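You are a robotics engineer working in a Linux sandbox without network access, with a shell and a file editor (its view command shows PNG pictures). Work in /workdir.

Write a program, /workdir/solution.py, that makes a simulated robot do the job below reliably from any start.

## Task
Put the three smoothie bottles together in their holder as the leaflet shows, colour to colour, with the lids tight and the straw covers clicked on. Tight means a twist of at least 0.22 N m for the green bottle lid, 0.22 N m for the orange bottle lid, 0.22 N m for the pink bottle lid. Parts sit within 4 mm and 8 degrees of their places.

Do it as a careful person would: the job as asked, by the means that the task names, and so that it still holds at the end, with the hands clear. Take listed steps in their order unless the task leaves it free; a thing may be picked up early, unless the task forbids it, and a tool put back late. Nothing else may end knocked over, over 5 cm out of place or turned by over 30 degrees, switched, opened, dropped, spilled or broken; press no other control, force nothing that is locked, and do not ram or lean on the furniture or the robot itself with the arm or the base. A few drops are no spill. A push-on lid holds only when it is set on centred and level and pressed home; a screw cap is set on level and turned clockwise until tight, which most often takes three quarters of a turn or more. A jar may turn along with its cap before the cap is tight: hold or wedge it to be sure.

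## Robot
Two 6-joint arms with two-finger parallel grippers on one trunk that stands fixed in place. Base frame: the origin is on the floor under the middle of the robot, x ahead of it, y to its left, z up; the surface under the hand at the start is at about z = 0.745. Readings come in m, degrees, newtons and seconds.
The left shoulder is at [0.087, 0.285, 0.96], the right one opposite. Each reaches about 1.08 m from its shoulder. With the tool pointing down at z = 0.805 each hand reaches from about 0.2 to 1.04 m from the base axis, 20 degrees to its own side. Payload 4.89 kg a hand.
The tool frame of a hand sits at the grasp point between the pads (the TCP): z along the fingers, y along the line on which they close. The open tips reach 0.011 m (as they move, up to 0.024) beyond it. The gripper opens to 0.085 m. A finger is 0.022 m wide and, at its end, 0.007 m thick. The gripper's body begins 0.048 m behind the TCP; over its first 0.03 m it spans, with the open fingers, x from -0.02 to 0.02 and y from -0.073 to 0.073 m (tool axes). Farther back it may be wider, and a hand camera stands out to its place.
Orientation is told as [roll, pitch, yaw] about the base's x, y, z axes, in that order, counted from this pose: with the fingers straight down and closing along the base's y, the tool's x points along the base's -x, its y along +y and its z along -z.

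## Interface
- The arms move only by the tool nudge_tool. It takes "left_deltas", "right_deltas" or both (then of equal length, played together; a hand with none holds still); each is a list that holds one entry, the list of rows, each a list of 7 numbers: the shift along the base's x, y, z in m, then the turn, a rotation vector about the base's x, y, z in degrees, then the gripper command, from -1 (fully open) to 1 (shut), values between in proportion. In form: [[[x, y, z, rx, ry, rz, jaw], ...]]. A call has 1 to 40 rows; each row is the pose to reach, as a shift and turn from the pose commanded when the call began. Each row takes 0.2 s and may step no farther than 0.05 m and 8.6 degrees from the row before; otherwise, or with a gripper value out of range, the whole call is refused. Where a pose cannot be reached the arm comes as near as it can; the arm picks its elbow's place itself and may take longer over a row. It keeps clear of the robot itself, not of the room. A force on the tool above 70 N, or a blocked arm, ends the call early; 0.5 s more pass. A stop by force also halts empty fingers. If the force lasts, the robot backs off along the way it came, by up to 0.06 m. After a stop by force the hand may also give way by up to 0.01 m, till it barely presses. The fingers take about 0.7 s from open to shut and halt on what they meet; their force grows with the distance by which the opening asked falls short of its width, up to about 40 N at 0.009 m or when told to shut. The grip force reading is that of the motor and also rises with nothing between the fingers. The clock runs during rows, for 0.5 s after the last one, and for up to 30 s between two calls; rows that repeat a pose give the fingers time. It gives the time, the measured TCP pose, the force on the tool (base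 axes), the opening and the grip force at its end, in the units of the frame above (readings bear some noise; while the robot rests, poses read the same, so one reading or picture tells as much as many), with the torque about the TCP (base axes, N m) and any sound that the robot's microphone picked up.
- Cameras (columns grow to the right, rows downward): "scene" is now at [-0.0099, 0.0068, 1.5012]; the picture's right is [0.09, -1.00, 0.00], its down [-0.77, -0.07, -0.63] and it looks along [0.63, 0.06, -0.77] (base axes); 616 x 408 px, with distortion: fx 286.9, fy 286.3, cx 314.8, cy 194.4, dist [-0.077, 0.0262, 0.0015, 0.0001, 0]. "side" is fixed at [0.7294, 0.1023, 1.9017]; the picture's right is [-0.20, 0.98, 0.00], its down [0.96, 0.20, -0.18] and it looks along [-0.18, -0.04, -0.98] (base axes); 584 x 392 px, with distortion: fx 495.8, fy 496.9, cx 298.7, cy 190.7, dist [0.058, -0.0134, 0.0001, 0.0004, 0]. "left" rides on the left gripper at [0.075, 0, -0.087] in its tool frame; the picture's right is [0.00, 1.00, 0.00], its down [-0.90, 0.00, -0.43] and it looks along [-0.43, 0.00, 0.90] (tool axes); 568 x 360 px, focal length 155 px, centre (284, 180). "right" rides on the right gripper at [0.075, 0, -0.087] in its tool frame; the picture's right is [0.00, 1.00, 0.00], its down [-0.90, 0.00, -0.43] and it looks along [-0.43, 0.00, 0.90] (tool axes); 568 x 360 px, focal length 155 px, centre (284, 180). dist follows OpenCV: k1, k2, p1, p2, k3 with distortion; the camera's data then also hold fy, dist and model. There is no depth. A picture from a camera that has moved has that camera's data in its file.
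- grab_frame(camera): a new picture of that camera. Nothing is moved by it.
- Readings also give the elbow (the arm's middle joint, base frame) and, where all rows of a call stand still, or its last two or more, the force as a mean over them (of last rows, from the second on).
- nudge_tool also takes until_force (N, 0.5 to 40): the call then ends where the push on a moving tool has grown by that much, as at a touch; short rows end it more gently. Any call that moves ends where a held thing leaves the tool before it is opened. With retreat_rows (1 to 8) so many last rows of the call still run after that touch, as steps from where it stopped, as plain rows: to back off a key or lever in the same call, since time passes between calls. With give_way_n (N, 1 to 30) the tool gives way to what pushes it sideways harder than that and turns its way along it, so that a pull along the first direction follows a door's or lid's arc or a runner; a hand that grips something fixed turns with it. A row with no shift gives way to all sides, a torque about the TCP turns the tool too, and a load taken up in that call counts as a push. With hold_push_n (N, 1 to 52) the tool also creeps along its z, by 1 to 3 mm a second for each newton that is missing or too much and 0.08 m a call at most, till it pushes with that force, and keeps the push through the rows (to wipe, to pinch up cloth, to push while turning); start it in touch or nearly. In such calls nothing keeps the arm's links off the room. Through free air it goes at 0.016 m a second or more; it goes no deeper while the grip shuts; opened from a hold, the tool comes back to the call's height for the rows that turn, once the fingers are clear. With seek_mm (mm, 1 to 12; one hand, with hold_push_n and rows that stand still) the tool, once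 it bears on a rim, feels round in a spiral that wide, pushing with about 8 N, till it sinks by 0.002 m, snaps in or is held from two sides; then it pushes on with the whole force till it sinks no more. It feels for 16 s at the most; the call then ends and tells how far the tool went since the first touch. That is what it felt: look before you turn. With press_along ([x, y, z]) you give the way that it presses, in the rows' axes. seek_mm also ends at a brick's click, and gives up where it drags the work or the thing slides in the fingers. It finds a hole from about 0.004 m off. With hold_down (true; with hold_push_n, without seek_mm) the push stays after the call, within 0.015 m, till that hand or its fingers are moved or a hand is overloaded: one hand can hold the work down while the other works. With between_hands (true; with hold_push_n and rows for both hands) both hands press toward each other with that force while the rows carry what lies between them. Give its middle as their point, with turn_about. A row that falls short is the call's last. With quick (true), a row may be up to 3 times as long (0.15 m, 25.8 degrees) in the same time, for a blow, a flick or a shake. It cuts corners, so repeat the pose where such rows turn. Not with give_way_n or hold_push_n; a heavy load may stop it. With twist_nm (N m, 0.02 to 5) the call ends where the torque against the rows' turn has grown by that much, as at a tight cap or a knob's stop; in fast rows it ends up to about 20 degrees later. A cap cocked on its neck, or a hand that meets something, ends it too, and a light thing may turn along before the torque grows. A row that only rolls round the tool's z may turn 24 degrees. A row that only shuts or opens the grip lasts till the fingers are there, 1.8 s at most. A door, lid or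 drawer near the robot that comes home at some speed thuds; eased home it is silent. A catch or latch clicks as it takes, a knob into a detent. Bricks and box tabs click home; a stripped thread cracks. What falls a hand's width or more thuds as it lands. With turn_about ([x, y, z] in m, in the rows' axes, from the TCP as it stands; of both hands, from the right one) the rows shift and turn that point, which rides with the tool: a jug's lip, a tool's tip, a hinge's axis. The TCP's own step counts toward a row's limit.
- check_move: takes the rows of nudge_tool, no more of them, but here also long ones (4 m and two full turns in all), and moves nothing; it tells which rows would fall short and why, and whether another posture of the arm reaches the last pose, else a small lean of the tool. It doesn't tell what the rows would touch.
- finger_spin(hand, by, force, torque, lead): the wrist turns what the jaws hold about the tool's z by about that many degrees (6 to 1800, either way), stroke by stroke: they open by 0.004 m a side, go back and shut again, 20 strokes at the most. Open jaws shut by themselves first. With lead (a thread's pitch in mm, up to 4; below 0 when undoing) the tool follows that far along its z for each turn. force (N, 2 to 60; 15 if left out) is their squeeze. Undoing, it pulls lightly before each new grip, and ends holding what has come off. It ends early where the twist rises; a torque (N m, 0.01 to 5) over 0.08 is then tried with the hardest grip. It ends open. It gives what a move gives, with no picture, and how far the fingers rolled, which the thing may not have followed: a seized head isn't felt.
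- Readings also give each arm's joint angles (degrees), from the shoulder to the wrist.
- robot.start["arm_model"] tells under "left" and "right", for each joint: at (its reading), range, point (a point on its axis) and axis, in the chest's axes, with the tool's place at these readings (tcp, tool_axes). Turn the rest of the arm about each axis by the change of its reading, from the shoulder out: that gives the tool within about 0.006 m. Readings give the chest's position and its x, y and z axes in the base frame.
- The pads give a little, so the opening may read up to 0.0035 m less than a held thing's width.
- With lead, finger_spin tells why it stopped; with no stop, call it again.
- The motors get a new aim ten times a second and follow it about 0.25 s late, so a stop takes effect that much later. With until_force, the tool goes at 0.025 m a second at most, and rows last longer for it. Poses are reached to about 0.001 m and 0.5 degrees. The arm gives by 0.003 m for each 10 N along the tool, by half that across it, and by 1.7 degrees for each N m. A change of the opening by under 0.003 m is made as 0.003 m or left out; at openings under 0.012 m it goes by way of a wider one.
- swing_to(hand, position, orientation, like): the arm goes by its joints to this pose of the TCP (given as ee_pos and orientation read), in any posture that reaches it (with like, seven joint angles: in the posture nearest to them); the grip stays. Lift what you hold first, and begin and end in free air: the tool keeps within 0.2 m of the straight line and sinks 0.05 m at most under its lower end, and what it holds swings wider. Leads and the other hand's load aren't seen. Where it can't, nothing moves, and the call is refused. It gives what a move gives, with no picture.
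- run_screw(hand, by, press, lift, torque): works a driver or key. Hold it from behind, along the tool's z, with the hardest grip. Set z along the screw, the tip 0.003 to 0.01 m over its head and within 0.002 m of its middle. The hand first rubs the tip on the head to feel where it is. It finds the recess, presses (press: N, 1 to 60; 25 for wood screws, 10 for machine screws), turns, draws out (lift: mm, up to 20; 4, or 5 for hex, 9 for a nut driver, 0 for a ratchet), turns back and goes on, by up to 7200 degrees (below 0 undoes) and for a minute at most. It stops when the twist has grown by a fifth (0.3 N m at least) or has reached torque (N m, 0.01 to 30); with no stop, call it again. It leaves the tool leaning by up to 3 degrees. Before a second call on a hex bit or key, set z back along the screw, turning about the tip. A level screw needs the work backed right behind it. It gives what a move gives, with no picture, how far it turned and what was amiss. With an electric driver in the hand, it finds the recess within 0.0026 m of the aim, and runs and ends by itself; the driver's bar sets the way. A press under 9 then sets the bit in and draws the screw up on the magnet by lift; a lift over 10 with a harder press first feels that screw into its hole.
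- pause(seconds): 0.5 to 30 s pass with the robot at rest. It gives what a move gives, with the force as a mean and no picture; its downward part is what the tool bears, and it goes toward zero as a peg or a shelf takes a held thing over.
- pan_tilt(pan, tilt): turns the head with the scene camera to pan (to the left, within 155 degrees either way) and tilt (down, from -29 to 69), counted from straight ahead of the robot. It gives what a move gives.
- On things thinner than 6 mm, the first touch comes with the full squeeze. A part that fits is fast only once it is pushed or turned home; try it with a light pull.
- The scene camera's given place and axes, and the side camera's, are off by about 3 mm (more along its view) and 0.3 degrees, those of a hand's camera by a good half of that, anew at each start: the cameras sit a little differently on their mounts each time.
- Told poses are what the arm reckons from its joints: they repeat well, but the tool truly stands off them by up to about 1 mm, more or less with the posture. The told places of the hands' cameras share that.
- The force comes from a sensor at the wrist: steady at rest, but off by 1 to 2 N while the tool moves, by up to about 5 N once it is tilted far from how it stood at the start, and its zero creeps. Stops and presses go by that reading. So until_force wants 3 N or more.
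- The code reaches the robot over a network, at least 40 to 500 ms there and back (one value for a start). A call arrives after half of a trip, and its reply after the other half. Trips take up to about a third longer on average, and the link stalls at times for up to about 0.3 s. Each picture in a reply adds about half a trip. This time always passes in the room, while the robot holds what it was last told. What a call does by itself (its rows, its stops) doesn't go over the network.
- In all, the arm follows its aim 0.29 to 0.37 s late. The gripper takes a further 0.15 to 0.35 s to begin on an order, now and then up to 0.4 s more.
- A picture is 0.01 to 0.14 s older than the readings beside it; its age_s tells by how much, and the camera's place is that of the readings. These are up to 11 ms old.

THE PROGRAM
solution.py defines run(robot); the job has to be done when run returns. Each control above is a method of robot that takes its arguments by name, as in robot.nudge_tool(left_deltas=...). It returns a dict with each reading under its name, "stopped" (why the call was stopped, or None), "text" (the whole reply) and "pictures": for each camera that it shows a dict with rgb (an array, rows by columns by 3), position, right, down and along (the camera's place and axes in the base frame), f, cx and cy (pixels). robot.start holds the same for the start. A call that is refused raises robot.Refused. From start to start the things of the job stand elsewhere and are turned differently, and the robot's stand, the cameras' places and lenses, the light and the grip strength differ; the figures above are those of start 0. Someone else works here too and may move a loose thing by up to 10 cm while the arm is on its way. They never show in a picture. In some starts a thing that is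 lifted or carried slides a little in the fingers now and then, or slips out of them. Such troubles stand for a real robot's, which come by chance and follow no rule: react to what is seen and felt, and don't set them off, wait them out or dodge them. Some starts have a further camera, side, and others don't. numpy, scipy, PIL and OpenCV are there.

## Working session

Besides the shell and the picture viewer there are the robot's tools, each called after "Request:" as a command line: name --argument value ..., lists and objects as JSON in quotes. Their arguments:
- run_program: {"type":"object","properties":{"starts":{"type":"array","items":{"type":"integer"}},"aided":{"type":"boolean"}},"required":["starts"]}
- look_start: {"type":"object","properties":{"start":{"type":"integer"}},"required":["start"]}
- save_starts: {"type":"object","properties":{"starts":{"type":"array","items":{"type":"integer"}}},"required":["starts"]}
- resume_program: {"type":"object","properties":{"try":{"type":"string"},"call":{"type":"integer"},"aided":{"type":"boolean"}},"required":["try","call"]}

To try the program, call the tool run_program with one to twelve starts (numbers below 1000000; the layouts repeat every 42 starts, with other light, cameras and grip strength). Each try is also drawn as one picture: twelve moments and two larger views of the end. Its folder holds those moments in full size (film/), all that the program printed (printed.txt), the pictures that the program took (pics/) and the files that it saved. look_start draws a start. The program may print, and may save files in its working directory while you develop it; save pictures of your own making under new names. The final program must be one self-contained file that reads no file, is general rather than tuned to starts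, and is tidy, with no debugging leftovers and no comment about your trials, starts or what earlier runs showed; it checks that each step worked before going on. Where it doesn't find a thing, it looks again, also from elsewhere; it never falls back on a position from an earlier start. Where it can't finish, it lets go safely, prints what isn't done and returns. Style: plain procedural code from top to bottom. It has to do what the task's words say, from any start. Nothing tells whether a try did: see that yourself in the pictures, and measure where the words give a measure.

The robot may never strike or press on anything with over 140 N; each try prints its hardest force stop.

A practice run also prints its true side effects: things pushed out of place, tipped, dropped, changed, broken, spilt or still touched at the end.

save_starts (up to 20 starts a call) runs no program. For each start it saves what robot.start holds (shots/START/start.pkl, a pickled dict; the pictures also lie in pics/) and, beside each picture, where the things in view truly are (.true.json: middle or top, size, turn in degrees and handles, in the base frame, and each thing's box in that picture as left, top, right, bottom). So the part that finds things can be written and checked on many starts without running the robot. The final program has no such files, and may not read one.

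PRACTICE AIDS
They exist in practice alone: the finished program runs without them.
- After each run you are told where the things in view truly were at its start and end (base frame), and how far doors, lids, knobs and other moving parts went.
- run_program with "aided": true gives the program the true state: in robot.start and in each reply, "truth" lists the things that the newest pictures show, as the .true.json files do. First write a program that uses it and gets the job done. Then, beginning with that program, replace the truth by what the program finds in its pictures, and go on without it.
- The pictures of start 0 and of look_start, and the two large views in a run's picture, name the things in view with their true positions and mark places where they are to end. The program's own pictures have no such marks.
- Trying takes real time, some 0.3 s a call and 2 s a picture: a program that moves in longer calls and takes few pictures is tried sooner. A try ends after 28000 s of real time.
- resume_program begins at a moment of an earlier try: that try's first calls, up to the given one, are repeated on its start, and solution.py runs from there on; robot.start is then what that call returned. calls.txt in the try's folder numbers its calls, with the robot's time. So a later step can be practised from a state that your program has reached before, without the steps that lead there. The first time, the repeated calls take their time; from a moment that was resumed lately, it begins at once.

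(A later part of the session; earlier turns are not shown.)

```bash
cd /workdir && cat src/c_sight.py
```

```text
# ---------------------------------------------------------------- seeing

SHADES = ("green", "orange", "pink", "pale", "blue", "steel", "streak", "unpainted", "dark", "light")
STANCES = {"bottle": (0, 90), "strainer": (0, 79, 180), "lid": (0, 90, 145, 180), "cover": (0, 90, 180)}
MARK = {"bottle": 0.011, "strainer": 0.004, "lid": -0.005, "straw": 0.0, "cover": 0.0}  # middle of the coloured part
COMPASS = np.array([level(a)[:2] for a in np.arange(16) * 22.5 + 5], np.float32)


def ring(half, z, corner=None, x=0, y=0):
    points = cross_section(half, half if corner is None else corner, 20) + (x, y)
    return np.column_stack([points, np.full(20, z)])


def corners(xs, ys, zs):
    return np.array([(x, y, z) for x in xs for y in ys for z in zs], float)


def outlines_of(kind, colour):
    """What a thing looks like: convex shapes (mm), each with its shade, weight and the way it faces.

    For the holder, colour tells instead which face shows at each of its pockets.
    """
    flat = np.zeros(3)
    if kind == "bottle":
        band = corners((26.5,), (-25, 25), (-6, 28))
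        return [*[(band @ turn(UP, a).T, colour, 1, level(a)) for a in (0, 90, 180, 270)],
                (np.vstack([ring(27, -61, 8), ring(27, 32, 8)]), "pale", 0.7, flat),
                (np.vstack([ring(22, 44), ring(21, 62)]), "pale", 0.7, flat),
                (ring(18, 62), "dark", 0.7, UP)]
    if kind == "strainer":
        flange, basket = np.vstack([ring(21.2, 7), ring(21.2, 15)]), np.vstack([ring(17, -15), ring(17, 7)])
        return [(flange, "pale", 0.7, flat), (flange, "light", 0.5, flat), (basket, "pale", 0.5, flat),
                (basket, "light", 0.3, flat), (ring(14.2, 15), "dark", 1.5, UP), (ring(5.3, -15), "dark", 1.5, -UP)]
    if kind == "lid":
        return [(np.vstack([ring(26, -18), ring(26, 6.5)]), colour, 1, flat),
                (np.vstack([ring(9, 6.5), ring(9, 18)]), colour, 0.3, flat),
                (ring(5.5, 18), "dark", 2, UP), (ring(22, -18), "dark", 0.5, -UP)]
    if kind == "cover":
        return [(np.vstack([ring(13.5, -22), ring(13.5, 17), ring(9, 22)]), colour, 1, flat),
                (ring(12, -22), "dark", 1, -UP)]
    if kind == "straw":
        return [(np.vstack([ring(4, -84), ring(4, 84)]), "dark", 1, flat), (ring(3.5, 84), "dark", 3, UP)]
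    if kind == "fallen straw":
        return [(np.vstack([ring(4, z), ring(4, z + 42)]), "steel", 1, flat) for z in (-84, -42, 0, 42)]
    if kind == "stand":
        straw = outlines_of("straw", None)
        return [(points + 1000 * place, *rest) for place in STRAW_PLACES for points, *rest in straw]
    if kind == "straw end":
        return [(np.vstack([ring(4, -10), ring(4, 12)]), "unpainted", 1, flat), (ring(3.5, 12), "dark", 2, UP)]
    if kind == "neck":
        return [(ring(22.4, 0), "light", 1, UP), (ring(17.7, 0), "dark", 1, UP)]
    if kind == "flange":
        return [(ring(21.4, 0), "light", 1, UP), (ring(14.2, 0), "dark", 1, UP)]
    if kind == "pocket":
        return [(corners((-28.3, 28.3), (-28.3, 28.3), (0,)), "dark", 0.6, UP)]
    if kind == "holder":
        shapes = [(corners((-38.5, 38.5), (-124, 124), (-25, 25)), "blue", 0.3, flat)]
        for (name, place), face in zip(POCKETS.items(), colour):
            shapes.append((corners((-38, -29.5), (-24.5, 24.5), (25,)) + 1000 * place, name, 1, UP))
            middle = 1000 * at_height(place, SEAT[face] - SEAT["holder"])
            shapes += [(points + middle, *rest) for points, *rest in outlines_of(face, name)]
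        return shapes
    return [(np.vstack([corners((-96,), (-210, 210), (-132,)), corners((0,), (-210, 210), (132,))]), "pale", 1, flat)]


@lru_cache(maxsize=None)
def looks(kind, colour):
    """The outlines of a thing as arrays."""
    points, shades, weights, facings = zip(*outlines_of(kind, colour))
    count = max(20, *map(len, points))
    return Record(points=np.array([np.resize(p, (count, 3)) / 1000 for p in points], np.float32),
                  layers=np.array([SHADES.index(shade) for shade in shades]),
                  weights=np.array(weights), facings=np.array(facings))


def project(view, points):
    local = (points - view.p) @ view.R
    return view.centre + view.f * local[..., :2] / np.maximum(local[..., 2:], 0.01)


def sample(view, layer, pixels):
    """The shades at these pixels; not a number where nothing can be seen."""
    rows, columns = view.size
    x = np.clip(pixels[..., 0], 0, columns - 1).astype(np.float32)
    y = (np.clip(pixels[..., 1], 0, rows - 1) + layer * rows).astype(np.float32)
    flat = x.shape[0], -1
    return cv2.remap(view.shades, x.reshape(flat), y.reshape(flat), cv2.INTER_LINEAR).reshape(x.shape)


def covered(view, shapes):
    """The pixels that convex shapes cover, each given by its corners."""
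    mask = np.zeros(view.size, np.uint8)
    for shape in shapes:
        points = chain(shape[:, None], shape[None], 9, 0)[..., :3].reshape(-1, 3)
        points = points[(points - view.p) @ view.R[:, 2] > 0.01]
        if len(points):
            cv2.fillConvexPoly(mask, cv2.convexHull(np.round(project(view, points)).astype(np.int32)), 1)
    return mask > 0


def finger_mask(view, opening):
    """Where the gripper hides the room."""
    h, tip = opening / 2, tip_reach(opening)
    pad = corners((-0.012, 0.012), (h - 0.001, h + 0.009), (tip + 0.001, tip - 0.04))
    links = np.vstack([corners((-0.012, 0.016), (h + 0.002, h + 0.022), (tip - 0.042,)),
                       corners((0.018,), (0.008, 0.066), (-0.075, -0.10))])
    palm = corners((-0.004, 0.012), (0, 0.03), (-0.048, -0.10))
    return covered(view, [view.tool[0] + (shape * (1, side, 1)) @ view.tool[1].T
                          for shape in (pad, links, palm) for side in (-1, 1)])


def silhouette(view, t):
    return covered(view, looks(t.kind, t.colour).points @ t.R.T + t.p)


def blanked(view, things, above=0.0):
    """The view without these things, or without as much of them as lies above a height."""
    boxes = [corners(*(box[:3] + np.outer((-1, 1), box[3:6])).T) @ t.R.T + t.p for t in things for box in t.boxes]
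    hidden = covered(view, [np.maximum(box, (-np.inf, -np.inf, above)) for box in boxes if box[:, 2].max() > above])
    return Record(**{**vars(view), "shades": np.where(np.tile(hidden, (len(SHADES), 1)), np.nan, view.shades)})


def on_table(*but):
    return [t for t in state.things if t.kind not in ("robot", "wall", "board", *but)]


def fallen_straw(t):
    return t.kind == "straw" and tilt(t) > 35


def unhidden(t, views):
    """The views with those things blanked out that hide a part, or whose edges could pass for a straw."""
    points = surface_points(t)[::3] @ t.R.T + t.p
    things = on_table("stand") if t.kind == "straw" and not fallen_straw(t) else on_table()
    others = [other for other in things if other is not t and distance_to(other, t.p) > 0.005]
    for view in views:
        rays = chain(points, view.p, 40, 0)[:, 2:, :3]
        hiding = [other for other in others if distance_to(other, rays).min() < -0.002]
        yield blanked(view, others if t.kind == "straw" else hiding)


def wood_tint(view, tint, hidden):
    """The tint that bare wood would have at each pixel."""
    rows, columns = np.indices(view.size)
    rays = np.dstack([columns - view.centre[0], rows - view.centre[1], np.full(view.size, view.f)]) @ view.R.T
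    spots = view.p[:2] + rays[..., :2] * (view.p[2] - TABLE_Z) / np.maximum(-rays[..., 2:], 1e-3)
    table = ((spots > state.table[0]) & (spots < state.table[1])).all(-1) & ~hidden
    for t in state.things:
        if t.kind == "leaflet":
            table &= ~silhouette(view, t)
    warmth = tint.sum(-1)
    wood = table & (np.abs(tint[..., 0] - tint[..., 1] + 0.07) < 0.25)
    if wood.sum() > 4000:
        state.wood[view.hand] = np.median(tint[wood & (warmth > np.percentile(warmth[wood], 80) - 0.3)], axis=0)
    usual = state.wood[view.hand]
    wood &= np.abs(warmth - usual.sum()) < 0.3
    sums = cv2.blur(cv2.blur(np.dstack([tint * wood[..., None], wood]).astype(np.float32), (61, 61)), (41, 41))
    return (sums[..., :2] + 0.03 * usual) / (sums[..., 2:] + 0.03)


def ridges(layer):
    """How far thin lines stand out from what is round them."""
    return cv2.morphologyEx(layer, cv2.MORPH_TOPHAT, cv2.getStructuringElement(cv2.MORPH_ELLIPSE, (13, 13)))


def make_view(hand, picture, tool, opening):
    """A picture as layers that tell how much each pixel is of each shade, judged against the wood."""
    view = Record(hand=hand, tool=tool, p=picture["position"] + tool[1] @ state.camera_shift[hand],
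                  R=np.column_stack([picture["right"], picture["down"], picture["along"]]), f=picture["f"],
                  centre=np.array([picture["cx"], picture["cy"]]) - 0.5, size=picture["rgb"].shape[:2])
    hidden = finger_mask(view, opening)
    hidden[[0, -1]] = hidden[:, [0, -1]] = True
    rgb = cv2.GaussianBlur(picture["rgb"].astype(np.float32), (0, 0), 0.6)
    tint = -np.diff(np.log(rgb + 8), axis=-1)
    u, v = np.moveaxis(tint - wood_tint(view, tint, hidden | (rgb[..., 0] < 60)), -1, 0)
    glare = 0.15 * np.clip((rgb[..., 0] - 200) / 55, 0, 1)
    plain = np.clip((0.55 - np.abs(u - v)) / 0.25, 0, 1)
    lit = np.clip((rgb.max(-1) - 25) / 30, 0, 1)
    light = np.log(rgb.mean(-1) + 8) / 0.6
    layers = [(v - u - 0.25) / 0.55 * np.clip(-u / 0.25, 0, 1),
              (u + v + glare - 0.13) / 0.3 * np.clip((u + glare + 0.05) / 0.15, 0, 1) * np.clip(v / 0.1 + 1, 0, 1),
              (u - v - 0.2) / 0.45 * np.clip(u / 0.15 + 1, 0, 1),
              (-u - v - 0.07) / 0.35 * plain * lit,
              (-u - v - 0.2) / 0.6 * plain,
              ridges(-tint.sum(-1)) / 0.4,
              ridges(-light) / 0.7]
    layers = np.clip(layers, 0, 1)
    layers = np.array([*layers, 1 - layers[:3].max(0), -light, light], np.float32)
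    layers[:, hidden] = np.nan
    view.shades = layers.reshape(-1, view.size[1])
    return view


def match(t, p, R, views, reach):
    """For each of many poses of a thing, how long its outlines show in the views, and how long they are."""
    model = looks("fallen straw" if fallen_straw(t) else t.kind, t.colour)
    points = (model.points.reshape(-1, 3) @ R.swapaxes(1, 2) + p[:, None]).reshape(len(p), *model.points.shape)
    facings = model.facings @ R.swapaxes(1, 2)
    along = np.array([1 / 6, 1 / 2, 5 / 6], np.float32)[:, None]
    depth = np.array([0.6, 1.0, 1.4], np.float32)[:, None]
    shown = length = np.zeros(len(p))
    for view in views:
        pixels = project(view, points).astype(np.float32)
        hull = np.take_along_axis(pixels, (COMPASS @ pixels.swapaxes(2, 3)).argmax(-1)[..., None], 2)
        sides = np.roll(hull, -1, 2) - hull
        lengths = np.hypot(sides[..., 0], sides[..., 1])
        out = max(1.2, reach * view.f / np.linalg.norm(t.p - view.p)) * sides[..., ::-1] * (1, -1)
        out = (out / (lengths[..., None] + 1e-6))[..., None, :] * depth
        on_edge = hull[..., None, :] + sides[..., None, :] * along
        layers = model.layers[:, None, None]
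        step = np.clip(sample(view, layers, on_edge - out) - sample(view, layers, on_edge + out), -1, 1)
        toward = (facings * unit(view.p - points[:, :, :20].mean(2))).sum(-1)
        weights = model.weights * np.where(model.facings.any(1), np.clip(toward / 0.25, 0, 1), 1)
        weights = (weights[..., None] * lengths)[..., None] / 3
        shown = shown + np.nansum(step * weights, axis=(1, 2, 3))
        length = length + (np.isfinite(step) * weights).sum((1, 2, 3))
    return shown, length


def refine(t, views, shift, swing, rounds=12, axes=np.eye(3)):
    """Fit the pose of a thing to the views by a narrowing random search.

    shift and swing give the first spread along and about the three axes.
    """
    random = np.random.default_rng(0)
    p, R = t.p, t.R
    for scale in np.geomspace(1, 0.0005 / np.max(shift), rounds):
        steps = random.normal(size=(2, 32, 3)) * scale
        steps = np.concatenate([steps, -steps], 1)
        shifts, turns = (steps[0] * shift) @ axes.T, (steps[1] * swing) @ axes.T
        turned = Rotation.from_rotvec(turns, degrees=True).as_matrix() @ R
        shown, length = match(t, p + shifts, turned, views, scale * np.max(shift))
        best = np.argsort(0.15 * length - shown)[:8]
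        p, R = p + shifts[best].mean(0), turn(turns[best].mean(0), 1) @ R
    return judged(moved(t, p, R), views)


def judged(t, views):
    """The thing with its merit, for comparing fits to the same views, and the share of it that shows."""
    shown, length = match(t, *single(t.p, t.R), views, 0.002)
    t.merit, t.share = shown[0] - 0.15 * length[0], shown[0] / max(length[0], 30)
    return t


def floor_z(points):
    """The height of the table or the board under these points."""
    on_board = distance_to(state.board, points * (1, 1, 0) + (0, 0, state.board.p[2])) < 0
    return np.where(on_board, TABLE_Z + 0.012, TABLE_Z)


def rested(t):
    """The thing, lowered or raised till it rests on the table or the board."""
    points = surface_points(t) @ t.R.T + t.p
    return moved(t, t.p + UP * (floor_z(points) - points[:, 2]).max(), t.R)


def find_near(kind, colour, spot, views, spread, guesses=()):
    """The best fit of a part near a spot, in any of the ways that it may stand or lie, or as guessed."""
    fits = [refine(t, views, 0.003, 5, 7) for t in guesses]
    for lean in STANCES[kind]:
        t = thing(kind, spot, turn((0, 1, 0), lean), colour)
        R = Rotation.from_rotvec(np.outer(np.linspace(0, 360, 160), UP), degrees=True).as_matrix() @ t.R
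        p = rested(t).p + (RANDOM.normal(size=(160, 3)) * spread - R[:, :, 2] * MARK[kind]) * (1, 1, 0)
        shown, length = match(t, p, R, views, 0.008)
        for i in np.argsort(0.15 * length - shown)[:2]:
            fits.append(refine(moved(t, p[i], R[i]), views, (0.006, 0.006, 0.003), (0, 0, 12), 7))
    fits.sort(key=lambda t: -t.merit)
    best = fits[0]
    flipped = moved(best, best.p + 2 * MARK[kind] * best.R[:, 2], best.R * (1, -1, -1))
    return max((refine(t, views, 0.003, 7) for t in (*fits[:3], flipped)), key=lambda t: t.merit)


def find_straw_near(t, views):
    """The best fit of a straw. Where it ends is less sure than its line, but it can't reach into the table."""
    def worth(fit):
        return fit.merit - 10000 * max(rested(fit).p[2] - fit.p[2] - 0.004, 0)

    for shift, swing in ((0.003, 2), (0.002, 1)):
        slid = [judged(moved(t, t.p + along * t.R[:, 2], t.R), views) for along in np.arange(-0.08, 0.08, 0.004)]
        t = refine(max(slid, key=worth), views, shift, (swing, swing, 0), axes=t.R)
    return t


def find_flat(t, views, spread, swing, reach):
    """The best fit of a large thing that stands level, somewhere round its given pose."""
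    p = t.p + RANDOM.uniform(-1, 1, (2000, 3)) * spread
    R = Rotation.from_rotvec(np.outer(RANDOM.uniform(-swing, swing, 2000), UP), degrees=True).as_matrix() @ t.R
    shown, length = match(t, p, R, views, reach)
    fits = [refine(moved(t, p[i], R[i]), views, (0.7 * reach, 0.7 * reach, 0), (0, 0, 4))
            for i in np.argsort(0.15 * length - shown)[:6]]
    return max(fits, key=lambda fit: fit.merit)


def find_holder_near(guess, views, spread, swing):
    """The best fit of the holder. A fit that is off by one pocket is nearly as good, so these are compared."""
    fit = find_flat(guess, views, (spread, spread, 0), swing, 0.02)
    shifted = (moved(fit, fit.p + fit.R @ place, fit.R) for place in POCKETS.values())
    return max((refine(t, views, (0.004, 0.004, 0), (0, 0, 2)) for t in shifted), key=lambda t: t.merit)


def votes_for(shade, views, heights, reach):
    """A grid of points round the holder at these heights, and how well the views agree on a shade at each."""
    low, high = np.clip([state.holder.p[:2] - reach, state.holder.p[:2] + reach], *state.table)
    zs, xs, ys = np.meshgrid(heights, *map(np.arange, low, high, (0.004, 0.004)), indexing="ij")
    points = np.stack([xs, ys, zs], -1)
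    things = on_table("stand") if shade == "streak" else on_table()
    votes = []
    for z, plane in zip(heights, points):
        clear = (blanked(view, things, 0 if shade in ("steel", "streak") else z) for view in views)
        seen = np.array([sample(view, SHADES.index(shade), project(view, plane)) for view in clear])
        votes.append(np.nansum(seen, 0) / np.maximum(np.isfinite(seen).sum(0), 2))
    return points, np.array(votes) ** 2


def likely_spots(shade, views, heights, count, reach=1):
    """The places where most views agree on a patch of a shade."""
    points, votes = votes_for(shade, views, TABLE_Z + np.array(heights), reach)
    votes = ndimage.gaussian_filter(votes, (0.5, 3, 3)) - ndimage.gaussian_filter(votes, (0.5, 11, 11))
    peaks = (votes == ndimage.maximum_filter(votes, (5, 11, 11))) & (votes > 0.02)
    return points[peaks][np.argsort(-votes[peaks])[:count]]


def best_views(point, views, count):
    """The nearest views that show a point."""
    showing = [view for view in views if np.isfinite(sample(view, 0, project(view, point[None, None]))).all()]
    return sorted(showing, key=lambda view: np.linalg.norm(view.p - point))[:count]


def candidates(kind, colour, views):
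    """Fits of a part wherever the views hint at it on the table."""
    spots = [*likely_spots(colour or "pale", views, [0.022], 4 if colour else 10)]
    if kind == "bottle":
        spots += [*likely_spots(colour, views, [0.08], 3)]
    for spot in spots:
        near = [*unhidden(rested(thing(kind, spot)), best_views(spot, views, 5))]
        if len(near) >= 2:
            yield find_near(kind, colour, spot, near, 0.008)


def perched_candidates(kind, colour, views):
    """Fits of a part in any pose, wherever the views hint at it on or against the other things."""
    for spot in likely_spots(colour or "pale", views, np.arange(0.025, 0.21, 0.01), 8, 0.3):
        t = thing(kind, spot, colour=colour)
        near = [*unhidden(t, best_views(spot, views, 5))]
        if len(near) >= 2:
            R = Rotation.from_quat(RANDOM.normal(size=(1000, 4))).as_matrix()
            p = spot + RANDOM.normal(size=(1000, 3)) * 0.007 - R[:, :, 2] * MARK[kind]
            shown, length = match(t, p, R, near, 0.008)
            fits = [refine(moved(t, p[i], R[i]), near, 0.006, 15) for i in np.argsort(0.15 * length - shown)[:5]]
            yield max(fits, key=lambda fit: fit.merit)


def likely_lines(shade, views, reach, leans):
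    """Straws along the lines on which most views agree on a shade, leaning within these limits."""
    points, votes = votes_for(shade, views, TABLE_Z + np.arange(0.004, 0.22, 0.004), reach)
    cells = np.column_stack(np.unravel_index(np.argsort(-votes, axis=None)[:1500], votes.shape))
    for _ in range(4):
        middles = RANDOM.choice(cells, 20000)
        ways = unit(RANDOM.choice(cells, 20000) - middles + RANDOM.normal(size=middles.shape))
        ways *= np.copysign(1, ways[:, :1])
        lean = np.degrees(np.arccos(ways[:, 0]))
        lines = middles[:, None] + ways[:, None] * np.arange(-20, 21, 2)[:, None]
        sums = ndimage.map_coordinates(np.pad(votes, 1), lines.T + 1, order=1).sum(0)
        best = np.argmax(sums * (lean >= leans[0]) * (lean <= leans[1]))
        near = np.linalg.norm(cells[:, None] - lines[best], axis=-1).min(1) < 5
        cells = cells[~near] if (~near).sum() > 10 else cells
        axis = ways[best, [1, 2, 0]]
        yield thing("straw", points[tuple(middles[best])], frame(axis, level(heading(axis) + 90)))


def straw_candidates(views):
    """Fits of a straw in the holes of the stand, and wherever the views hint at one that stands, lies or leans."""
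    for place in STRAW_PLACES:
        t = thing("straw", state.stand.p + state.stand.R @ place)
        yield refine(t, best_views(t.p, views, 4), (0.002, 0.002, 0), 0)
    on_end = rested(thing("straw", state.holder.p + (0.06, 0, 0)))
    on_end = find_flat(on_end, [blanked(view, on_table()) for view in views], (0.1, 0.2, 0), 0, 0.006)
    for t in (on_end, *likely_lines("steel", views, 0.45, (35, 90)), *likely_lines("streak", views, 0.25, (0, 35))):
        fit = find_straw_near(t, [*unhidden(t, best_views(t.p, views, 6))])
        if fit.merit > 50:
            yield fit
```

```bash
cd /workdir && cat src/d_look.py
```

```text
# ---------------------------------------------------------------- looking round

# The share of its outlines that a thing has to show, to count as seen.
SHOWING = {"bottle": 0.22, "strainer": 0.33, "lid": 0.50, "straw": 0.40, "cover": 0.40,
           "holder": 0.20, "pocket": 0.30, "neck": 0.35, "flange": 0.45, "straw end": 0.30}
# The face that a seated part shows from above.
FACE = {"bottle": "neck", "strainer": "flange", "lid": "lid", "straw": "straw end", "cover": "cover"}


def take_view(hand):
    picture = state.robot.grab_frame(camera=hand)["pictures"][hand]
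    return make_view(hand, picture, tool_pose(hand), reading(hand, "opening"))


def plainness(fit):
    """Above 1 if a fit counts as seen. Less is asked of it after each setback."""
    against_lid = fit.kind == "cover" and fit.p[2] > TABLE_Z + SEAT["lid"]
    return fit.share / (SHOWING[fit.kind] * state.strictness * (0.7 if against_lid else 1))


def loose(kind=None, colour=None):
    """The known parts that are not yet fitted."""
    return [t for t in state.things if t.kind in HEIGHT and not t.home and kind in (None, t.kind)
            and (colour is None or t.colour in (None, colour))]


def fitted(kind, colour):
    return any(t.kind == kind and t.home == colour for t in state.things)


def seated(kind, colour):
    """A part, or one of its faces, as it sits when it is home."""
    place = state.holder.p + state.holder.R @ POCKETS[colour]
    return thing(kind, at_height(place, TABLE_Z + SEAT[kind]), state.holder.R, colour if kind in PAINTED else None)


def top_face(colour):
    return next((FACE[kind] for kind in ("lid", "strainer", "bottle") if fitted(kind, colour)), "pocket")


def forget(t):
    state.things = [other for other in state.things if other is not t]


def doubt(t):
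    """Forget a part, and be wary of seeing it at that place again."""
    forget(t)
    state.doubted.append(t)


def can_be(t):
    """Whether a part would neither be inside of another thing nor float. Only a straw goes into the stand."""
    points = surface_points(t) @ t.R.T + t.p
    core = t.p + 0.7 * (points - t.p)
    others = [other for other in state.things if other is not state.board
              and not (t.kind == "straw" and other is state.stand)]
    low = points[points[:, 2] < points[:, 2].min() + 0.02]
    support = min((low[:, 2] - TABLE_Z).min(), *(distance_to(other, low).min() for other in state.things))
    return support < 0.015 and all(distance_to(other, core).min() > -0.0045 for other in others)


def believed(fit):
    """A fitted pose, put straight and on the table where it nearly is so."""
    if tilt(fit) < (3 if fit.kind == "straw" else 8):
        fit = moved(fit, fit.p, frame(UP, fit.R[:, 1]))
    elif fit.kind == "straw" and abs(tilt(fit) - 90) < 3.5:
        fit = moved(fit, fit.p, frame(level(heading(fit.R[:, 2])), fit.R[:, 1]))
    resting = rested(fit)
    return resting if -0.006 < resting.p[2] - fit.p[2] < 0.008 else fit


def look_from_above(hand, p, yaw):
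    """A view from high up, in a list that is empty if the arm can't get there."""
    pose = at_height(p, TABLE_Z + 0.355), tool_down(yaw)
    if not way_to(hand, *pose):
        return []
    travel(hand, *pose)
    return [take_view(hand)]


def overview(yaw, shift):
    """Views of the whole table from both hands."""
    views = []
    for hand in HANDS:
        park(other_hand(hand))
        for x, y in ((0, 0.40), (0.17, 0.40), (0.17, 0.12), (0, 0.12)):
            p = state.board.p + (x - 0.045, SIDE[hand] * (y + shift), 0)
            views += look_from_above(hand, np.minimum(p, (0.75, 1, 1)), yaw)
    if len(views) < 3:
        raise Setback("the table can't be looked over")
    return views


def find_holder():
    """Find the holder, and with it the table and the board that it stands on."""
    state.things = [thing("robot", (0, 0, 0))]
    park("right")
    guess = thing("holder", (0.55, 0, TABLE_Z + SEAT["holder"]), colour=("pocket",) * 3)
    views = []
    for x, y in ((0.62, 0.10), (0.48, 0.0), (0.70, 0.25), (0.55, -0.15)):
        views += look_from_above("left", (x, y), 0)
        holder = find_holder_near(guess, views, 0.25, 12)
        if plainness(holder) > 2:
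            break
    else:
        raise Setback("the holder is not to be seen")
    x, y = holder.p[:2]
    state.holder = holder
    state.board = thing("board", (x + 0.045, y, TABLE_Z + 0.006))
    state.table = (x - 0.17, y - 0.78), (x + 0.62, y + 0.78)
    state.things += [holder, state.board, thing("wall", (x, y - 0.88, 1)),
                     thing("wall", (x + 0.70, y, 1), turn(UP, 90))]


def find_furniture(views):
    """Find the leaflet and the stand with its straws, both behind the holder."""
    behind = at_height(state.holder.p, TABLE_Z)
    state.leaflet = find_flat(thing("leaflet", behind + (0.35, 0, 0.1325)), views, (0.08, 0.2, 0), 10, 0.02)
    stand = thing("stand", behind + (0.145, 0, 0.0345))
    stand = find_flat(stand, best_views(stand.p, views, 4), (0.04, 0.04, 0), 2, 0.004)
    state.stand = stand
    state.things += [state.leaflet, stand]
    state.things += [thing("straw", stand.p + stand.R @ place) for place in STRAW_PLACES]


def missing():
    """The parts whose places are not known, each as kind and colour."""
    wanted = [(kind, colour if kind in PAINTED else None) for kind in HEIGHT for colour in COLOURS]
    for t in state.things + list(state.load.values()):
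        if t and (t.kind, t.colour) in wanted:
            wanted.remove((t.kind, t.colour))
    return wanted


def one_and_the_same(t, fit):
    """Whether a fit lies where a known part does. That of a straw may be well off along its axis."""
    apart = distance_to(t, fit.p) + 0.008 if t.kind == "straw" else np.linalg.norm(t.p - fit.p)
    return t.kind == fit.kind and apart < 0.02


def find_parts(views, wanted, doubted=(), search=candidates):
    """Add the wanted parts that the views show, the plainest first, but none at a doubted place."""
    fits = [believed(fit) for kind, colour in dict.fromkeys(wanted)
            for fit in (straw_candidates(views) if kind == "straw" else search(kind, colour, views))]
    for fit in sorted(fits, key=lambda fit: fit.merit / 100 if fit.kind == "straw" else plainness(fit), reverse=True):
        taken = any(one_and_the_same(t, fit) for t in (*doubted, *state.things))
        if (fit.kind, fit.colour) in wanted and plainness(fit) > 0.95 and not taken and can_be(fit):
            note("found", fit.kind, fit.colour, fit.p.round(3), round(tilt(fit)), round(fit.share, 2), search.__name__)
            state.things.append(fit)
            wanted.remove((fit.kind, fit.colour))


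def keep_track(views, parts):
    """Correct the poses of parts that these views show, and find those that have been moved."""
    gone = []
    for t in parts:
        near = [view for view in best_views(t.p, views, 4) if in_sight(t, t.p, view.p)]
        if t.kind != "straw" and len(near) >= 3:
            fit = believed(refine(t, [*unhidden(t, near)], 0.004, 6, 8))
            if plainness(fit) > 0.95:
                t.p, t.R = fit.p, fit.R
            elif plainness(fit) < 0.5:
                note("gone", t.kind, t.colour, t.p.round(3), round(fit.share, 2))
                forget(t)
                gone.append((t.kind, t.colour))
    find_parts(views, gone)


def place_holder(p, R):
    """Give the holder a new pose, and take all that is fitted along with it."""
    state.holder.p, state.holder.R = p, R
    for t in state.things:
        if t.home:
            t.p, t.R = seated(t.kind, t.home).p, R


def follow_holder(views, widely):
    """Find the holder anew. Tells whether it was seen."""
    holder = state.holder
    holder.colour = tuple(map(top_face, COLOURS))
    fit = refine(holder, views, (0.004, 0.004, 0), (0, 0, 2))
    if widely and plainness(fit) < 1.5:
        fit = max(fit, find_holder_near(holder, views, 0.12, 40), key=plainness)
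    note("holder", ((fit.p - holder.p) * 1000).round(1), round(heading(fit.R[:, 0]), 1), round(fit.share, 2))
    if plainness(fit) < 1:
        return False
    place_holder(fit.p, fit.R)
    return True


def in_sight(t, point, camera):
    ray = chain(point, camera, 30, 0)[3:, :3]
    return all(distance_to(other, ray).min() > 0.002 for other in state.things
               if other is not t and other.kind != "straw")


def view_pose(hand, t, point, azimuth, slopes):
    """The nearest free pose from which the camera sees a point from about this side."""
    lowest = TABLE_Z + (0.2 if ("straw", None) in missing() else 0.17 if loose("bottle") else 0)
    for slope, height, side in product(slopes, (0.16, 0.20, 0.24, 0.29, 0.35), azimuth + np.array([0, -20, 20])):
        camera = point + height * (UP + slope * level(side))
        R = turn(level(side + 90), max(np.degrees(np.arctan(slope)) - 29, 0)) @ tool_down(side + 180)
        p = camera - R @ CAMERA
        if p[2] > lowest and clearance(hand, single(p, R), FULL_OPEN) >= 0.02 and in_sight(t, point, camera):
            return p, R
    return None


def views_round(hand, t):
    """Close views of a part from all round, or from the near side if it is far off. At least two, or none."""
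    point = t.p + t.R[:, 2] * (0.07 if t.kind == "straw" and not fallen_straw(t) else 0)
    first = heading(t.R[:, 2]) if tilt(t) > 45 else 45
    poses = [*filter(None, (view_pose(hand, t, point, first + a, (0.55, 0.25)) for a in (0, 90, 180, 270)))]
    if len(poses) < 2:
        first = heading(PIVOT[hand] - point)
        poses = [*filter(None, (view_pose(hand, t, point, first + a, (0.55, 1.2)) for a in (-55, 0, 55)))]
    poses.sort(key=lambda pose: wrist_roll(hand, *pose), reverse=bool(wrist_roll(hand, *state.aim[hand]) > 0))
    views = []
    for pose in poses if len(poses) >= 2 else ():
        if way_to(hand, *pose):
            travel(hand, *pose)
            views.append(take_view(hand))
    return views if len(views) >= 2 else []


def study(hand, t):
    """Measure a loose part from all round, and its neighbours with it. Tells whether this hand could."""
    views = views_round(hand, t)
    if not views:
        return False
    if t.kind == "straw" and tilt(t) < 1:
        seen = refine(t, views, (0.004, 0.004, 0.002), 1.5)
    elif t.kind == "straw":
        seen = find_straw_near(t, [*unhidden(t, views)])
    else:
        seen = find_near(t.kind, t.colour, t.p + MARK[t.kind] * t.R[:, 2], [*unhidden(t, views)], 0.006, [t])
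    fit = believed(seen)
    note("studied", t.kind, t.colour, hand, len(views), fit.p.round(4), round(tilt(fit)), round(fit.share, 2), "dz", round((seen.p[2] - fit.p[2]) * 1000, 1))
    others = [other for other in loose() if other is not t and np.linalg.norm(other.p - t.p) < 0.25]
    if plainness(fit) < 0.9:
        doubt(t)
        keep_track(views, others)
        find_parts(views, [(t.kind, t.colour)], [t])
        raise Setback(f"the {t.kind} is not where it was")
    if t.kind != "straw" and len(views) == 4 and tilt(fit) < 1:
        state.camera_shift[hand][2] += 0.6 * (seen.p[2] - fit.p[2])  # a standing part shows the camera's true height
    t.p, t.R = fit.p, fit.R
    keep_track(views, others)
    return True


def overhead_pose(hand, point, R):
    """The lowest free pose with the camera straight over a point."""
    load = state.load[hand]
    for height in np.arange(0.13, 0.38, 0.01):
        p = point + height * UP - R @ CAMERA
        if clearance(hand, single(p, R), load.width if load else FULL_OPEN, load) >= 0.03:
            return p, R
    raise Setback(f"the {hand} hand can't look from above")


def calibrate(hand):
    """Find where the hand's camera truly sits, from two opposite views of the holder's middle pocket."""
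    park(other_hand(hand))
    seen = []
    for yaw in (-90, 90):
        travel(hand, *overhead_pose(hand, state.holder.p + 0.12 * UP, tool_down(yaw)))
        view = take_view(hand)
        if not follow_holder([view], True):
            raise Setback("the holder is not to be seen")
        seen.append(refine(seated("pocket", COLOURS[1]), [view], (0.002, 0.002, 0), (0, 0, 1)).p)
    shift = view.tool[1].T @ (seen[0] - seen[1]) / 2
    if np.linalg.norm(shift) > 0.007:
        raise Setback("the holder did not keep still")
    state.camera_shift[hand] += shift
    note('calibrated', hand, (shift * 1000).round(1), np.mean(seen, 0).round(4))
```

```bash
cd /workdir && sed -n 1,400p src/e_work.py
```

```text
# ---------------------------------------------------------------- planning grasps

# Where a part is gripped: the point on its axis, and how far the finger tips go beyond that point.
GRIP = {"bottle": (0.012, 0.010), "strainer": (0.011, 0.006), "lid": (-0.005, 0.006),
        "straw": (0.064, 0.006), "cover": (0.002, 0.005)}
# The same, and the width there, for the bottle's neck and the strainer's basket.
SLIM = {"bottle": (0.054, 0.008, 0.044), "strainer": (-0.009, 0.006, 0.034)}
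LYING = {"bottle": 90, "strainer": 79, "lid": 90, "straw": 90, "cover": 90}  # the lean of a part on its side
ROOM = 0.0025  # the least gap between the hand and anything else


def grasp_at(t, point, beyond, z, y, width):
    """A tool pose with the finger tips so far beyond a point, and the part in the tool's axes."""
    R = frame(z, y)
    p = point + (beyond - tip_reach(width)) * z
    load = moved(t, R.T @ (t.p - p), R.T @ t.R)
    load.width = width
    return Record(p=p, R=R, load=load, narrowest=width, worth=0, deeper=0)


def side_grasps(t, pitches, shifts=(0,), slim=False):
    """Grasps across a part's axis, with the fingers pitched from that axis and shifted along it."""
    axis = t.R[:, 2]
    if t.kind == "bottle" and not slim:
        closings = [y for y in t.R.T[:2] if abs(y[2]) < 0.4]
    elif abs(axis[2]) > 0.99:
        closings = [unit(np.cross(axis, level(a))) for a in range(0, 180, 15)]
    else:
        swings = (0, -30, 30, -60, 60, 90) if abs(axis[2]) > 0.8 else (0, -15, 15, -30, 30)
        closings = [turn(axis, a) @ unit(np.cross(UP, axis)) for a in swings]
    slim |= t.kind == "strainer" and tilt(t) > 115
    along, beyond, width = SLIM[t.kind] if slim else (*GRIP[t.kind], WIDTH[t.kind])
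    for y, pitch, shift in product(closings, np.radians(pitches), shifts):
        upper = np.cross(y, axis) * (1 if np.cross(y, axis)[2] >= 0 else -1)
        z = -axis * np.cos(pitch) - upper * np.sin(pitch)
        for side in (1, -1) if z[2] < -0.45 else ():
            yield grasp_at(t, t.p + (along + shift) * axis, beyond, z, side * y, width)


def end_grasps(t):
    """Grasps of a short part that lies: on its two ends or askew, and off its middle if need be."""
    if abs(t.R[2, 2]) > 0.4:
        return
    for skew, lean, offset, beyond, side in product(
            (0, 20, -20, 40, -40, 60, -60), (0, 20, -20, 40, -40), (0, 0.005, -0.005), (0.004, -0.002), (1, -1)):
        y = turn(UP, skew) @ t.R[:, 2]
        width = np.abs(level(skew)[:2]) @ (HEIGHT[t.kind], WIDTH[t.kind])
        point = t.p + offset * np.cross(UP, y)
        grasp = grasp_at(t, point, beyond, -turn(y, lean) @ frame(y, UP)[:, 1], side * y, width)
        grasp.narrowest = min(HEIGHT[t.kind], WIDTH[t.kind])
        grasp.worth = 0.5 * beyond - 0.3 * abs(offset) - 1e-4 * abs(skew)
        yield grasp


def straw_grasps(t, places=(0.076, 0.068, 0.056, 0.035), pitches=(0, 30, 45, 60)):
    """Grasps of a straw toward either end, with a corner of the pads just beyond its axis at one of these places.

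    One that leans may be taken from any side. One that lies may be taken askew, as the fingers will turn it.
    """
    turns = [(0, a / 2) if abs(t.R[2, 2]) < 0.1 else (a, 0) for a in (0, 30, -30, 60, -60)]
    for end, along, pitch, (swing, skew), side in product((1, -1), places, pitches, turns, (1, -1)):
        R = turn(UP, skew) @ (t.R * (1, end, end))
        axis, point = R[:, 2], t.p + end * along * t.R[:, 2]
        y = turn(axis, swing) @ level(heading(axis) + 90)
        z = turn(y, -pitch) @ -axis
        if z[2] < -0.45:
            across = unit(z - (z @ axis) * axis)
            tip = point + (0.001 + 0.006 * abs(axis[2])) * across - 0.011 * unit(across - (across @ z) * z)
            tip = tip if pitch else point - 0.018 * axis
            grasp = grasp_at(moved(t, point - along * axis, R), tip, 0, z, side * y, WIDTH["straw"])
            grasp.deeper = 0.006 if pitch else 0
            grasp.worth = 1e-4 * (min(pitch, 50) - abs(skew)) - 0.1 * abs(along - 0.058) - 0.002 * (along > 0.07)
            yield grasp


def fitting_grasps(t):
    """The grasps with which a part can go straight to its seat."""
    return side_grasps(t, (0,)) if tilt(t) < 8 else straw_grasps(t) if t.kind == "straw" else ()


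def leaning(load, tool, lean):
    """The nearest turn of a held part at which its axis leans so much."""
    R = tool @ load.R
    now = angle_between(R[:, 2], UP)
    side = -tool[:, 2] if now > 165 else tool[:, 2] if now < 1 < lean else R[:, 2]
    return turn(unit(np.cross(UP, side)), lean - now) @ R


def can_rest(grasp, lean):
    """Whether the hand stays clear of a surface on which it sets its load down with this lean."""
    load = grasp.load
    R = leaning(load, grasp.R, lean)
    up = (R @ load.R.T)[2]
    spheres = hand_spheres(load.width)
    lowest = ((spheres[:, :3] - load.p) @ up - spheres[:, 3]).min()
    return up[2] < -0.3 and lowest > (surface_points(load) @ R[2]).min() + ROOM


def rightings(t):
    """The leans to which a part may be turned next on its way to standing, each with the grasps for that."""
    lean = tilt(t)
    pitches = range(-60, 61, 15) if lean < 45 else lean - np.array([30, 38, 45, 52, 60])
    grasps = [*side_grasps(t, pitches, (0.004 if t.kind == "lid" else 0,))]
    goals = (0,) if lean < 115 else (30, LYING[t.kind])
    return [(goal, [grasp for grasp in grasps if can_rest(grasp, goal)]) for goal in goals]


def way_out(R):
    """The steepest way on which open fingers leave what is between them."""
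    return unit(UP - R[2, 1] * R[:, 1])


def with_room(hand, t, grasps):
    """Those of the grasps that the hand has room for, each with its opening and its worth."""
    room = ROOM * state.strictness ** 2
    for grasp in grasps:
        p, R, width = grasp.p, grasp.R, grasp.load.width
        shut = clearance(hand, single(p, R), width, skip=[t])
        for spare in (0.016, 0.008, 0.005) if shut >= room else ():
            way_in = stretch(hand, (p + 0.07 * way_out(R), R), (p, R), 0.01)
            gap = min(shut, clearance(hand, way_in, width + spare, skip=[t]))
            if gap >= room and clearance(hand, way_in, width + spare) > 0.8 * room:
                slant = angle_between(R[:, 2], -UP) + angle_between(grasp.load.R[:, 2], -UP)
                roll = abs(wrist_roll(hand, p, R) - wrist_roll(hand, *state.aim[hand]))
                grasp.opening = width + spare
                grasp.hover = p + (0.05 if t.kind == "bottle" else 0.035) * way_out(R)
                grasp.worth += min(gap, 0.008) + 0.3 * spare - 0.01 * abs(R[2, 1]) - 5e-5 * slant - 1e-5 * roll
                yield grasp
                break


def best_grasps(hand, t, grasps):
    """The few best grasps that the hand can get to."""
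    ranked = sorted(with_room(hand, t, grasps), key=lambda grasp: -grasp.worth)
    return (grasp for grasp in ranked[:8] if route(hand, state.aim[hand], (grasp.hover, grasp.R), grasp.opening))


def holding_pose(load, p, R):
    """The tool's pose that brings what it holds to this pose."""
    tool = R @ load.R.T
    return p - tool @ load.p, tool


def free_spots(hand, t):
    """Level places for a part within a hand's reach, with room round them, the handiest first."""
    board = state.board
    points = corners(np.arange(-0.08, 0.15, 0.02), np.arange(-0.52, 0.53, 0.02), (0,))
    edge = np.abs((np.abs(points[:, :2]) - board.boxes[0, 3:5]).max(1))
    points = points[edge > WIDTH[t.kind] / 2 + 0.015] + board.p + 0.03 * UP
    down = rolled_frame(hand, points, np.tile(-UP, (len(points), 1)), np.zeros(len(points)))
    points = points[arm_spheres(hand, points + 0.15 * UP, down)[2]]
    others = [other for other in state.things if other is not board and other is not t]
    room = np.min([distance_to(other, points) for other in others], 0) - WIDTH[t.kind] / 2
    room = np.minimum(room, distance_to(state.holder, points) - 0.05)
    worth = np.minimum(room, 0.07) - 0.15 * np.linalg.norm((points - t.p)[:, :2], axis=1)
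    spots = []
    for i in np.argsort(-worth):
        if room[i] > 0.025 and len(spots) < 8 and all(np.linalg.norm(points[i] - spot) > 0.05 for spot in spots):
            spots.append(points[i])
    return spots


def leads_on(hand, t, placed):
    """Whether the hand would have room to go on with a part, if it were placed so."""
    things = state.things
    state.things = [other for other in things if other is not t] + [placed]
    grasps = fitting_grasps(placed) if tilt(placed) < 8 or t.kind == "straw" else rightings(placed)[-1][1]
    possible = any(grasp.worth > 0.002 for grasp in with_room(hand, placed, grasps))
    state.things = things
    return possible


def room_to_rest(hand, t, load, p, R):
    """Whether the hand can come down to a pose with its load, open there and leave."""
    wide = load.width + 0.016
    way_down = stretch(hand, (p + 0.10 * way_out(R), R), (p + 0.013 * UP, R), 0.02)
    return (clearance(hand, single(p, R), load.width, skip=[t]) > ROOM
            and clearance(hand, way_down, wide, skip=[t]) > 0.015
            and clearance(hand, single(p + 0.02 * UP, R), wide, load, [t]) > 0.015)


def resting_pose(hand, t, load, start, lean):
    """A tool pose that sets a load down with this lean, where the work on it can go on."""
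    R = leaning(load, start[1], lean)
    for spot in free_spots(hand, t):
        if abs(lean - tilt(t)) < 20 < lean and np.linalg.norm((spot - t.p)[:2]) < 0.06:
            continue
        places = [rested(moved(load, spot, turn(UP, yaw) @ R)) for yaw in range(0, 360, 20)]
        poses = [holding_pose(load, placed.p, placed.R) for placed in places]
        poses.sort(key=lambda pose: angle_between(pose[1][:, 2], start[1][:, 2]) + 0.3 * abs(wrist_roll(hand, *pose)))
        for p, tool in islice((pose for pose in poses if room_to_rest(hand, t, load, *pose)), 4):
            if (leads_on(hand, t, moved(load, p + tool @ load.p, tool @ load.R))
                    and route(hand, start, (p + lift_for(t) * UP, tool), load.width, load, [t])):
                return p, tool
    return None


def shifting_grasps(t):
    """Ways to stand a part up, or else to lay it where there is more room: each a lean and its grasps."""
    if t.kind == "straw":
        return [(LYING[t.kind], straw_grasps(t, (0.076, 0.056, 0.03, 0, -0.03, -0.06), (45, 60, 75, 90)))]
    options = rightings(t)
    if tilt(t) > 45:
        lean = LYING[t.kind] if tilt(t) < 115 else tilt(t)
        shifts = {"bottle": (0, -0.03, -0.055), "cover": (0, 0.01, -0.01)}.get(t.kind, (0,))
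        pitches = tilt(t) + np.array([-20, 0, 20, 40, -40])
        last_resort = side_grasps(t, pitches, slim=True) if t.kind == "bottle" else end_grasps(t)
        options += [(lean, side_grasps(t, pitches, shifts)), (lean, last_resort)]
    return options


def plan_shift(hand, t):
    """A grasp and a resting pose that bring a part nearer to being fitted."""
    for lean, grasps in shifting_grasps(t):
        for grasp in best_grasps(hand, t, grasps):
            rest = resting_pose(hand, t, grasp.load, (grasp.p + lift_for(t) * UP, grasp.R), lean)
            if rest:
                return grasp, rest
    return None


def free_fall(load):
    """How far over its seat a straw is, when the fingers that hold it come to the lid."""
    lowest = ((hand_spheres(load.width)[:, :3] - load.p) @ load.R[:, 2]).min()
    return max(ENTRY["straw"] - SEAT["straw"] - lowest, 0) if load.kind == "straw" else 0


def seat_turn(hand, load, colour):
    """The best turn at which the hand can bring its load to its seat."""
    seat = seated(load.kind, colour)
    stack = [t for t in state.things if np.linalg.norm((t.p - seat.p)[:2]) < 0.02 and t is not state.holder]
    found = []
    for yaw in (90, -90, 0, 180) if load.kind == "bottle" else range(0, 360, 15):
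        R = turn(UP, yaw) @ seat.R
        p, tool = holding_pose(load, seat.p + free_fall(load) * UP, R)
        gap = clearance(hand, single(p, tool), load.width + 0.014, skip=stack)
        high = p + (HEIGHT[load.kind] + 0.03) * UP
        if gap > ROOM and clearance(hand, single(high - tool[:, 0] * CAMERA[0], tool), 0.03, skip=stack) > ROOM:
            roll = abs(wrist_roll(hand, p, tool) - wrist_roll(hand, *state.aim[hand]))
            found.append((min(gap, 0.015) - 1e-5 * roll - 0.003 * tool[0, 0], R))
    return max(found, key=lambda item: item[0])[1] if found else None


def over_seat(load, middle, R):
    """The tool's pose that holds a part well over the rim of its seat."""
    return holding_pose(load, at_height(middle, TABLE_Z + ENTRY[load.kind] + HEIGHT[load.kind] / 2 + 0.034), R)


def plan_fit(hand, t, colour):
    """A grasp with which a part can be fitted as it is."""
    for grasp in best_grasps(hand, t, fitting_grasps(t)):
        load, lifted = grasp.load, (grasp.p + lift_for(t) * UP, grasp.R)
        R = seat_turn(hand, load, colour)
        if R is not None and route(hand, lifted, over_seat(load, seated(t.kind, colour).p, R), load.width, load, [t]):
            return grasp
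    return None


def has_room(t, things):
    """Whether a hand would have room to take a part, if it were among these things."""
    known, state.things = state.things, things
    free = any(plan_shift(hand, t) for hand in HANDS)
    state.things = known
    return free


def hemmed_in(t):
    """Whether the parts that are fitted before it will leave no room to take this one."""
    earlier = KINDS[:KINDS.index(t.kind)]
    stacks = [seated(kind, colour) for kind in (*earlier, t.kind) for colour in COLOURS]
    for stack in stacks:
        stack.boxes = stack.boxes + (0, 0, 0, 0.006, 0.006, 0.006, 0)
    return not has_room(t, [other for other in state.things if other.kind not in earlier] + stacks)


def in_the_way(t):
    """The loose part to take away first, if loose parts are what leaves no room to take this one."""
    near = [other for other in loose() if other is not t and distance_to(other, t.p) < 0.1 + HEIGHT[t.kind] / 2]
    if near and has_room(t, [other for other in state.things if not any(other is one for one in near)]):
        return min(near, key=lambda other: distance_to(other, t.p))
    return None


# ---------------------------------------------------------------- taking and setting down

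def feel_down(hand, depth, slow=(), up=UP):
    """Go down until something is touched, slowly over the given stretches. Tells whether it was."""
    p, R = state.aim[hand]
    steps = [0.0]
    while steps[-1] < depth:
        near = any(low - 0.004 <= steps[-1] <= high for low, high in slow)
        steps.append(min(depth, steps[-1] + (0.002 if near else 0.005)))
    return follow(hand, (p - np.outer(steps[1:], up), np.array([R] * (len(steps) - 1))), until_force=4)


def held_thing(hand):
    p, R = tool_pose(hand)
    load = state.load[hand]
    return moved(load, p + R @ load.p, R @ load.R)


def seen_in_hand(hand, view):
    """The held part as the view shows it, in the tool's axes."""
    t = held_thing(hand)
    p, R = view.tool
    fit = refine(t, [view], (0.003, 0, 0), (0, 4, 0), axes=frame(t.p - view.p, R[:, 1]))
    return moved(fit, R.T @ (fit.p - p), R.T @ fit.R)


def gripping(hand, width):
    return abs(reading(hand, "opening") - width + 0.001) < 0.0035


def check_grip(hand):
    load = state.load[hand]
    if not gripping(hand, load.width):
        raise Setback(f"the {load.kind} has slipped")


def check_load(hand, view):
    """Make sure that the held part sits in the fingers as it did when it was gripped."""
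    check_grip(hand)
    if state.load[hand].kind == "straw":
        return
    then, now = state.first_seen, seen_in_hand(hand, view)
    slide = np.linalg.norm(now.p - then.p + MARK[now.kind] * (now.R[:, 2] - then.R[:, 2]))
    swing = angle_between(now.R[:, 2], then.R[:, 2])
    note("in hand", now.kind, round(slide * 1000, 1), round(swing, 1), round(now.share, 2))
    if max(slide / 0.0025, swing / 10) * state.strictness ** 2 > (1.5 if now.kind == "cover" else 1):
        raise Setback(f"the {now.kind} has slid in the fingers")


def grip(hand, t, grasp):
    """Close the fingers on a part, after a last look whether it is still there."""
    way_down = stretch(hand, (grasp.hover + 0.1 * UP, grasp.R), (grasp.hover, grasp.R), 0.01)
    roomy = clearance(hand, way_down, FULL_OPEN) > 0.008 and way_to(hand, grasp.hover, grasp.R)
    state.jaw[hand] = FULL_OPEN if roomy else grasp.opening
    travel(hand, grasp.hover, grasp.R)
    fit = refine(t, [take_view(hand)], (0.003, 0.003, 0), 0, 8)
    note("before grasp", t.kind, (fit.p - t.p).round(4) * 1000, round(fit.share, 2), "lean", round(angle_between(grasp.R[:, 2], -UP)), grasp.opening)
    if plainness(fit) < 0.5 or np.linalg.norm(fit.p - t.p) * state.strictness > 0.007:
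        raise Setback(f"the {t.kind} has moved")
    set_jaws(hand, grasp.opening)
    depth = np.linalg.norm(grasp.hover - grasp.p)
    if feel_down(hand, depth + grasp.deeper, [(depth, 1)] if grasp.deeper else (), way_out(grasp.R)):
        if tool_pose(hand)[0][2] > grasp.p[2] + 0.002:
            raise Setback(f"the fingers met something on their way to the {t.kind}")
        ease_off(hand)
    set_jaws(hand, 0)
    note("gripped", t.kind, reading(hand, "opening"), reading(hand, "grasp_force"), reading(hand, "ft_force"))
    width = np.clip(reading(hand, "opening") + 0.001, grasp.narrowest, grasp.load.width)
    if not gripping(hand, width):
        t.put_off += 1
        if t.put_off > 1:
            doubt(t)
        set_jaws(hand, grasp.opening)
        raise Setback(f"the fingers did not get the {t.kind}")
    p, R = tool_pose(hand)
    offset = R.T @ (grasp.p + grasp.R @ grasp.load.p - p)
    offset[1] = grasp.load.p[1]
    slant = turn((0, 1, 0), turn_vector(R.T @ grasp.R)[1])
    state.load[hand] = moved(grasp.load, offset, slant @ grasp.load.R)
    state.load[hand].width, state.taken_from = width, (p, R)
    forget(t)


def lift_for(t):
    """How far a part is lifted to be clear of where it rests."""
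    return {"straw": 0.07, "bottle": 0.045}.get(t.kind, 0.025)


def take(hand, t, grasp):
    """Grip a part and lift it clear."""
    grip(hand, t, grasp)
    state.first_seen = seen_in_hand(hand, take_view(hand))
    rise(hand, lift_for(t))
    check_grip(hand)


def let_go(hand):
    """Open the fingers and draw them up, clear of the part. Gives the part as it was left."""
    t = held_thing(hand)
    state.load[hand] = None
    state.things.append(t)
    set_jaws(hand, t.width + 0.014)
    p, R = state.aim[hand]
    rise(hand, max(highest_z(t) + 0.04 - p[2], 0.03), way_out(R))
    set_jaws(hand, FULL_OPEN)
    return t


def set_down(hand, p, R):
    """Bring the held part to a resting pose, feel for the table and leave it there."""
    travel(hand, p + lift_for(state.load[hand]) * UP, R)
    for _ in range(2):
        over = tool_pose(hand)[0][2] - p[2]
        if over > 0.006:
            feel_down(hand, over + 0.012, ((over - 0.01, 1),))
    if not holding(hand):
        raise Setback(f"the {state.load[hand].kind} has slipped")
```

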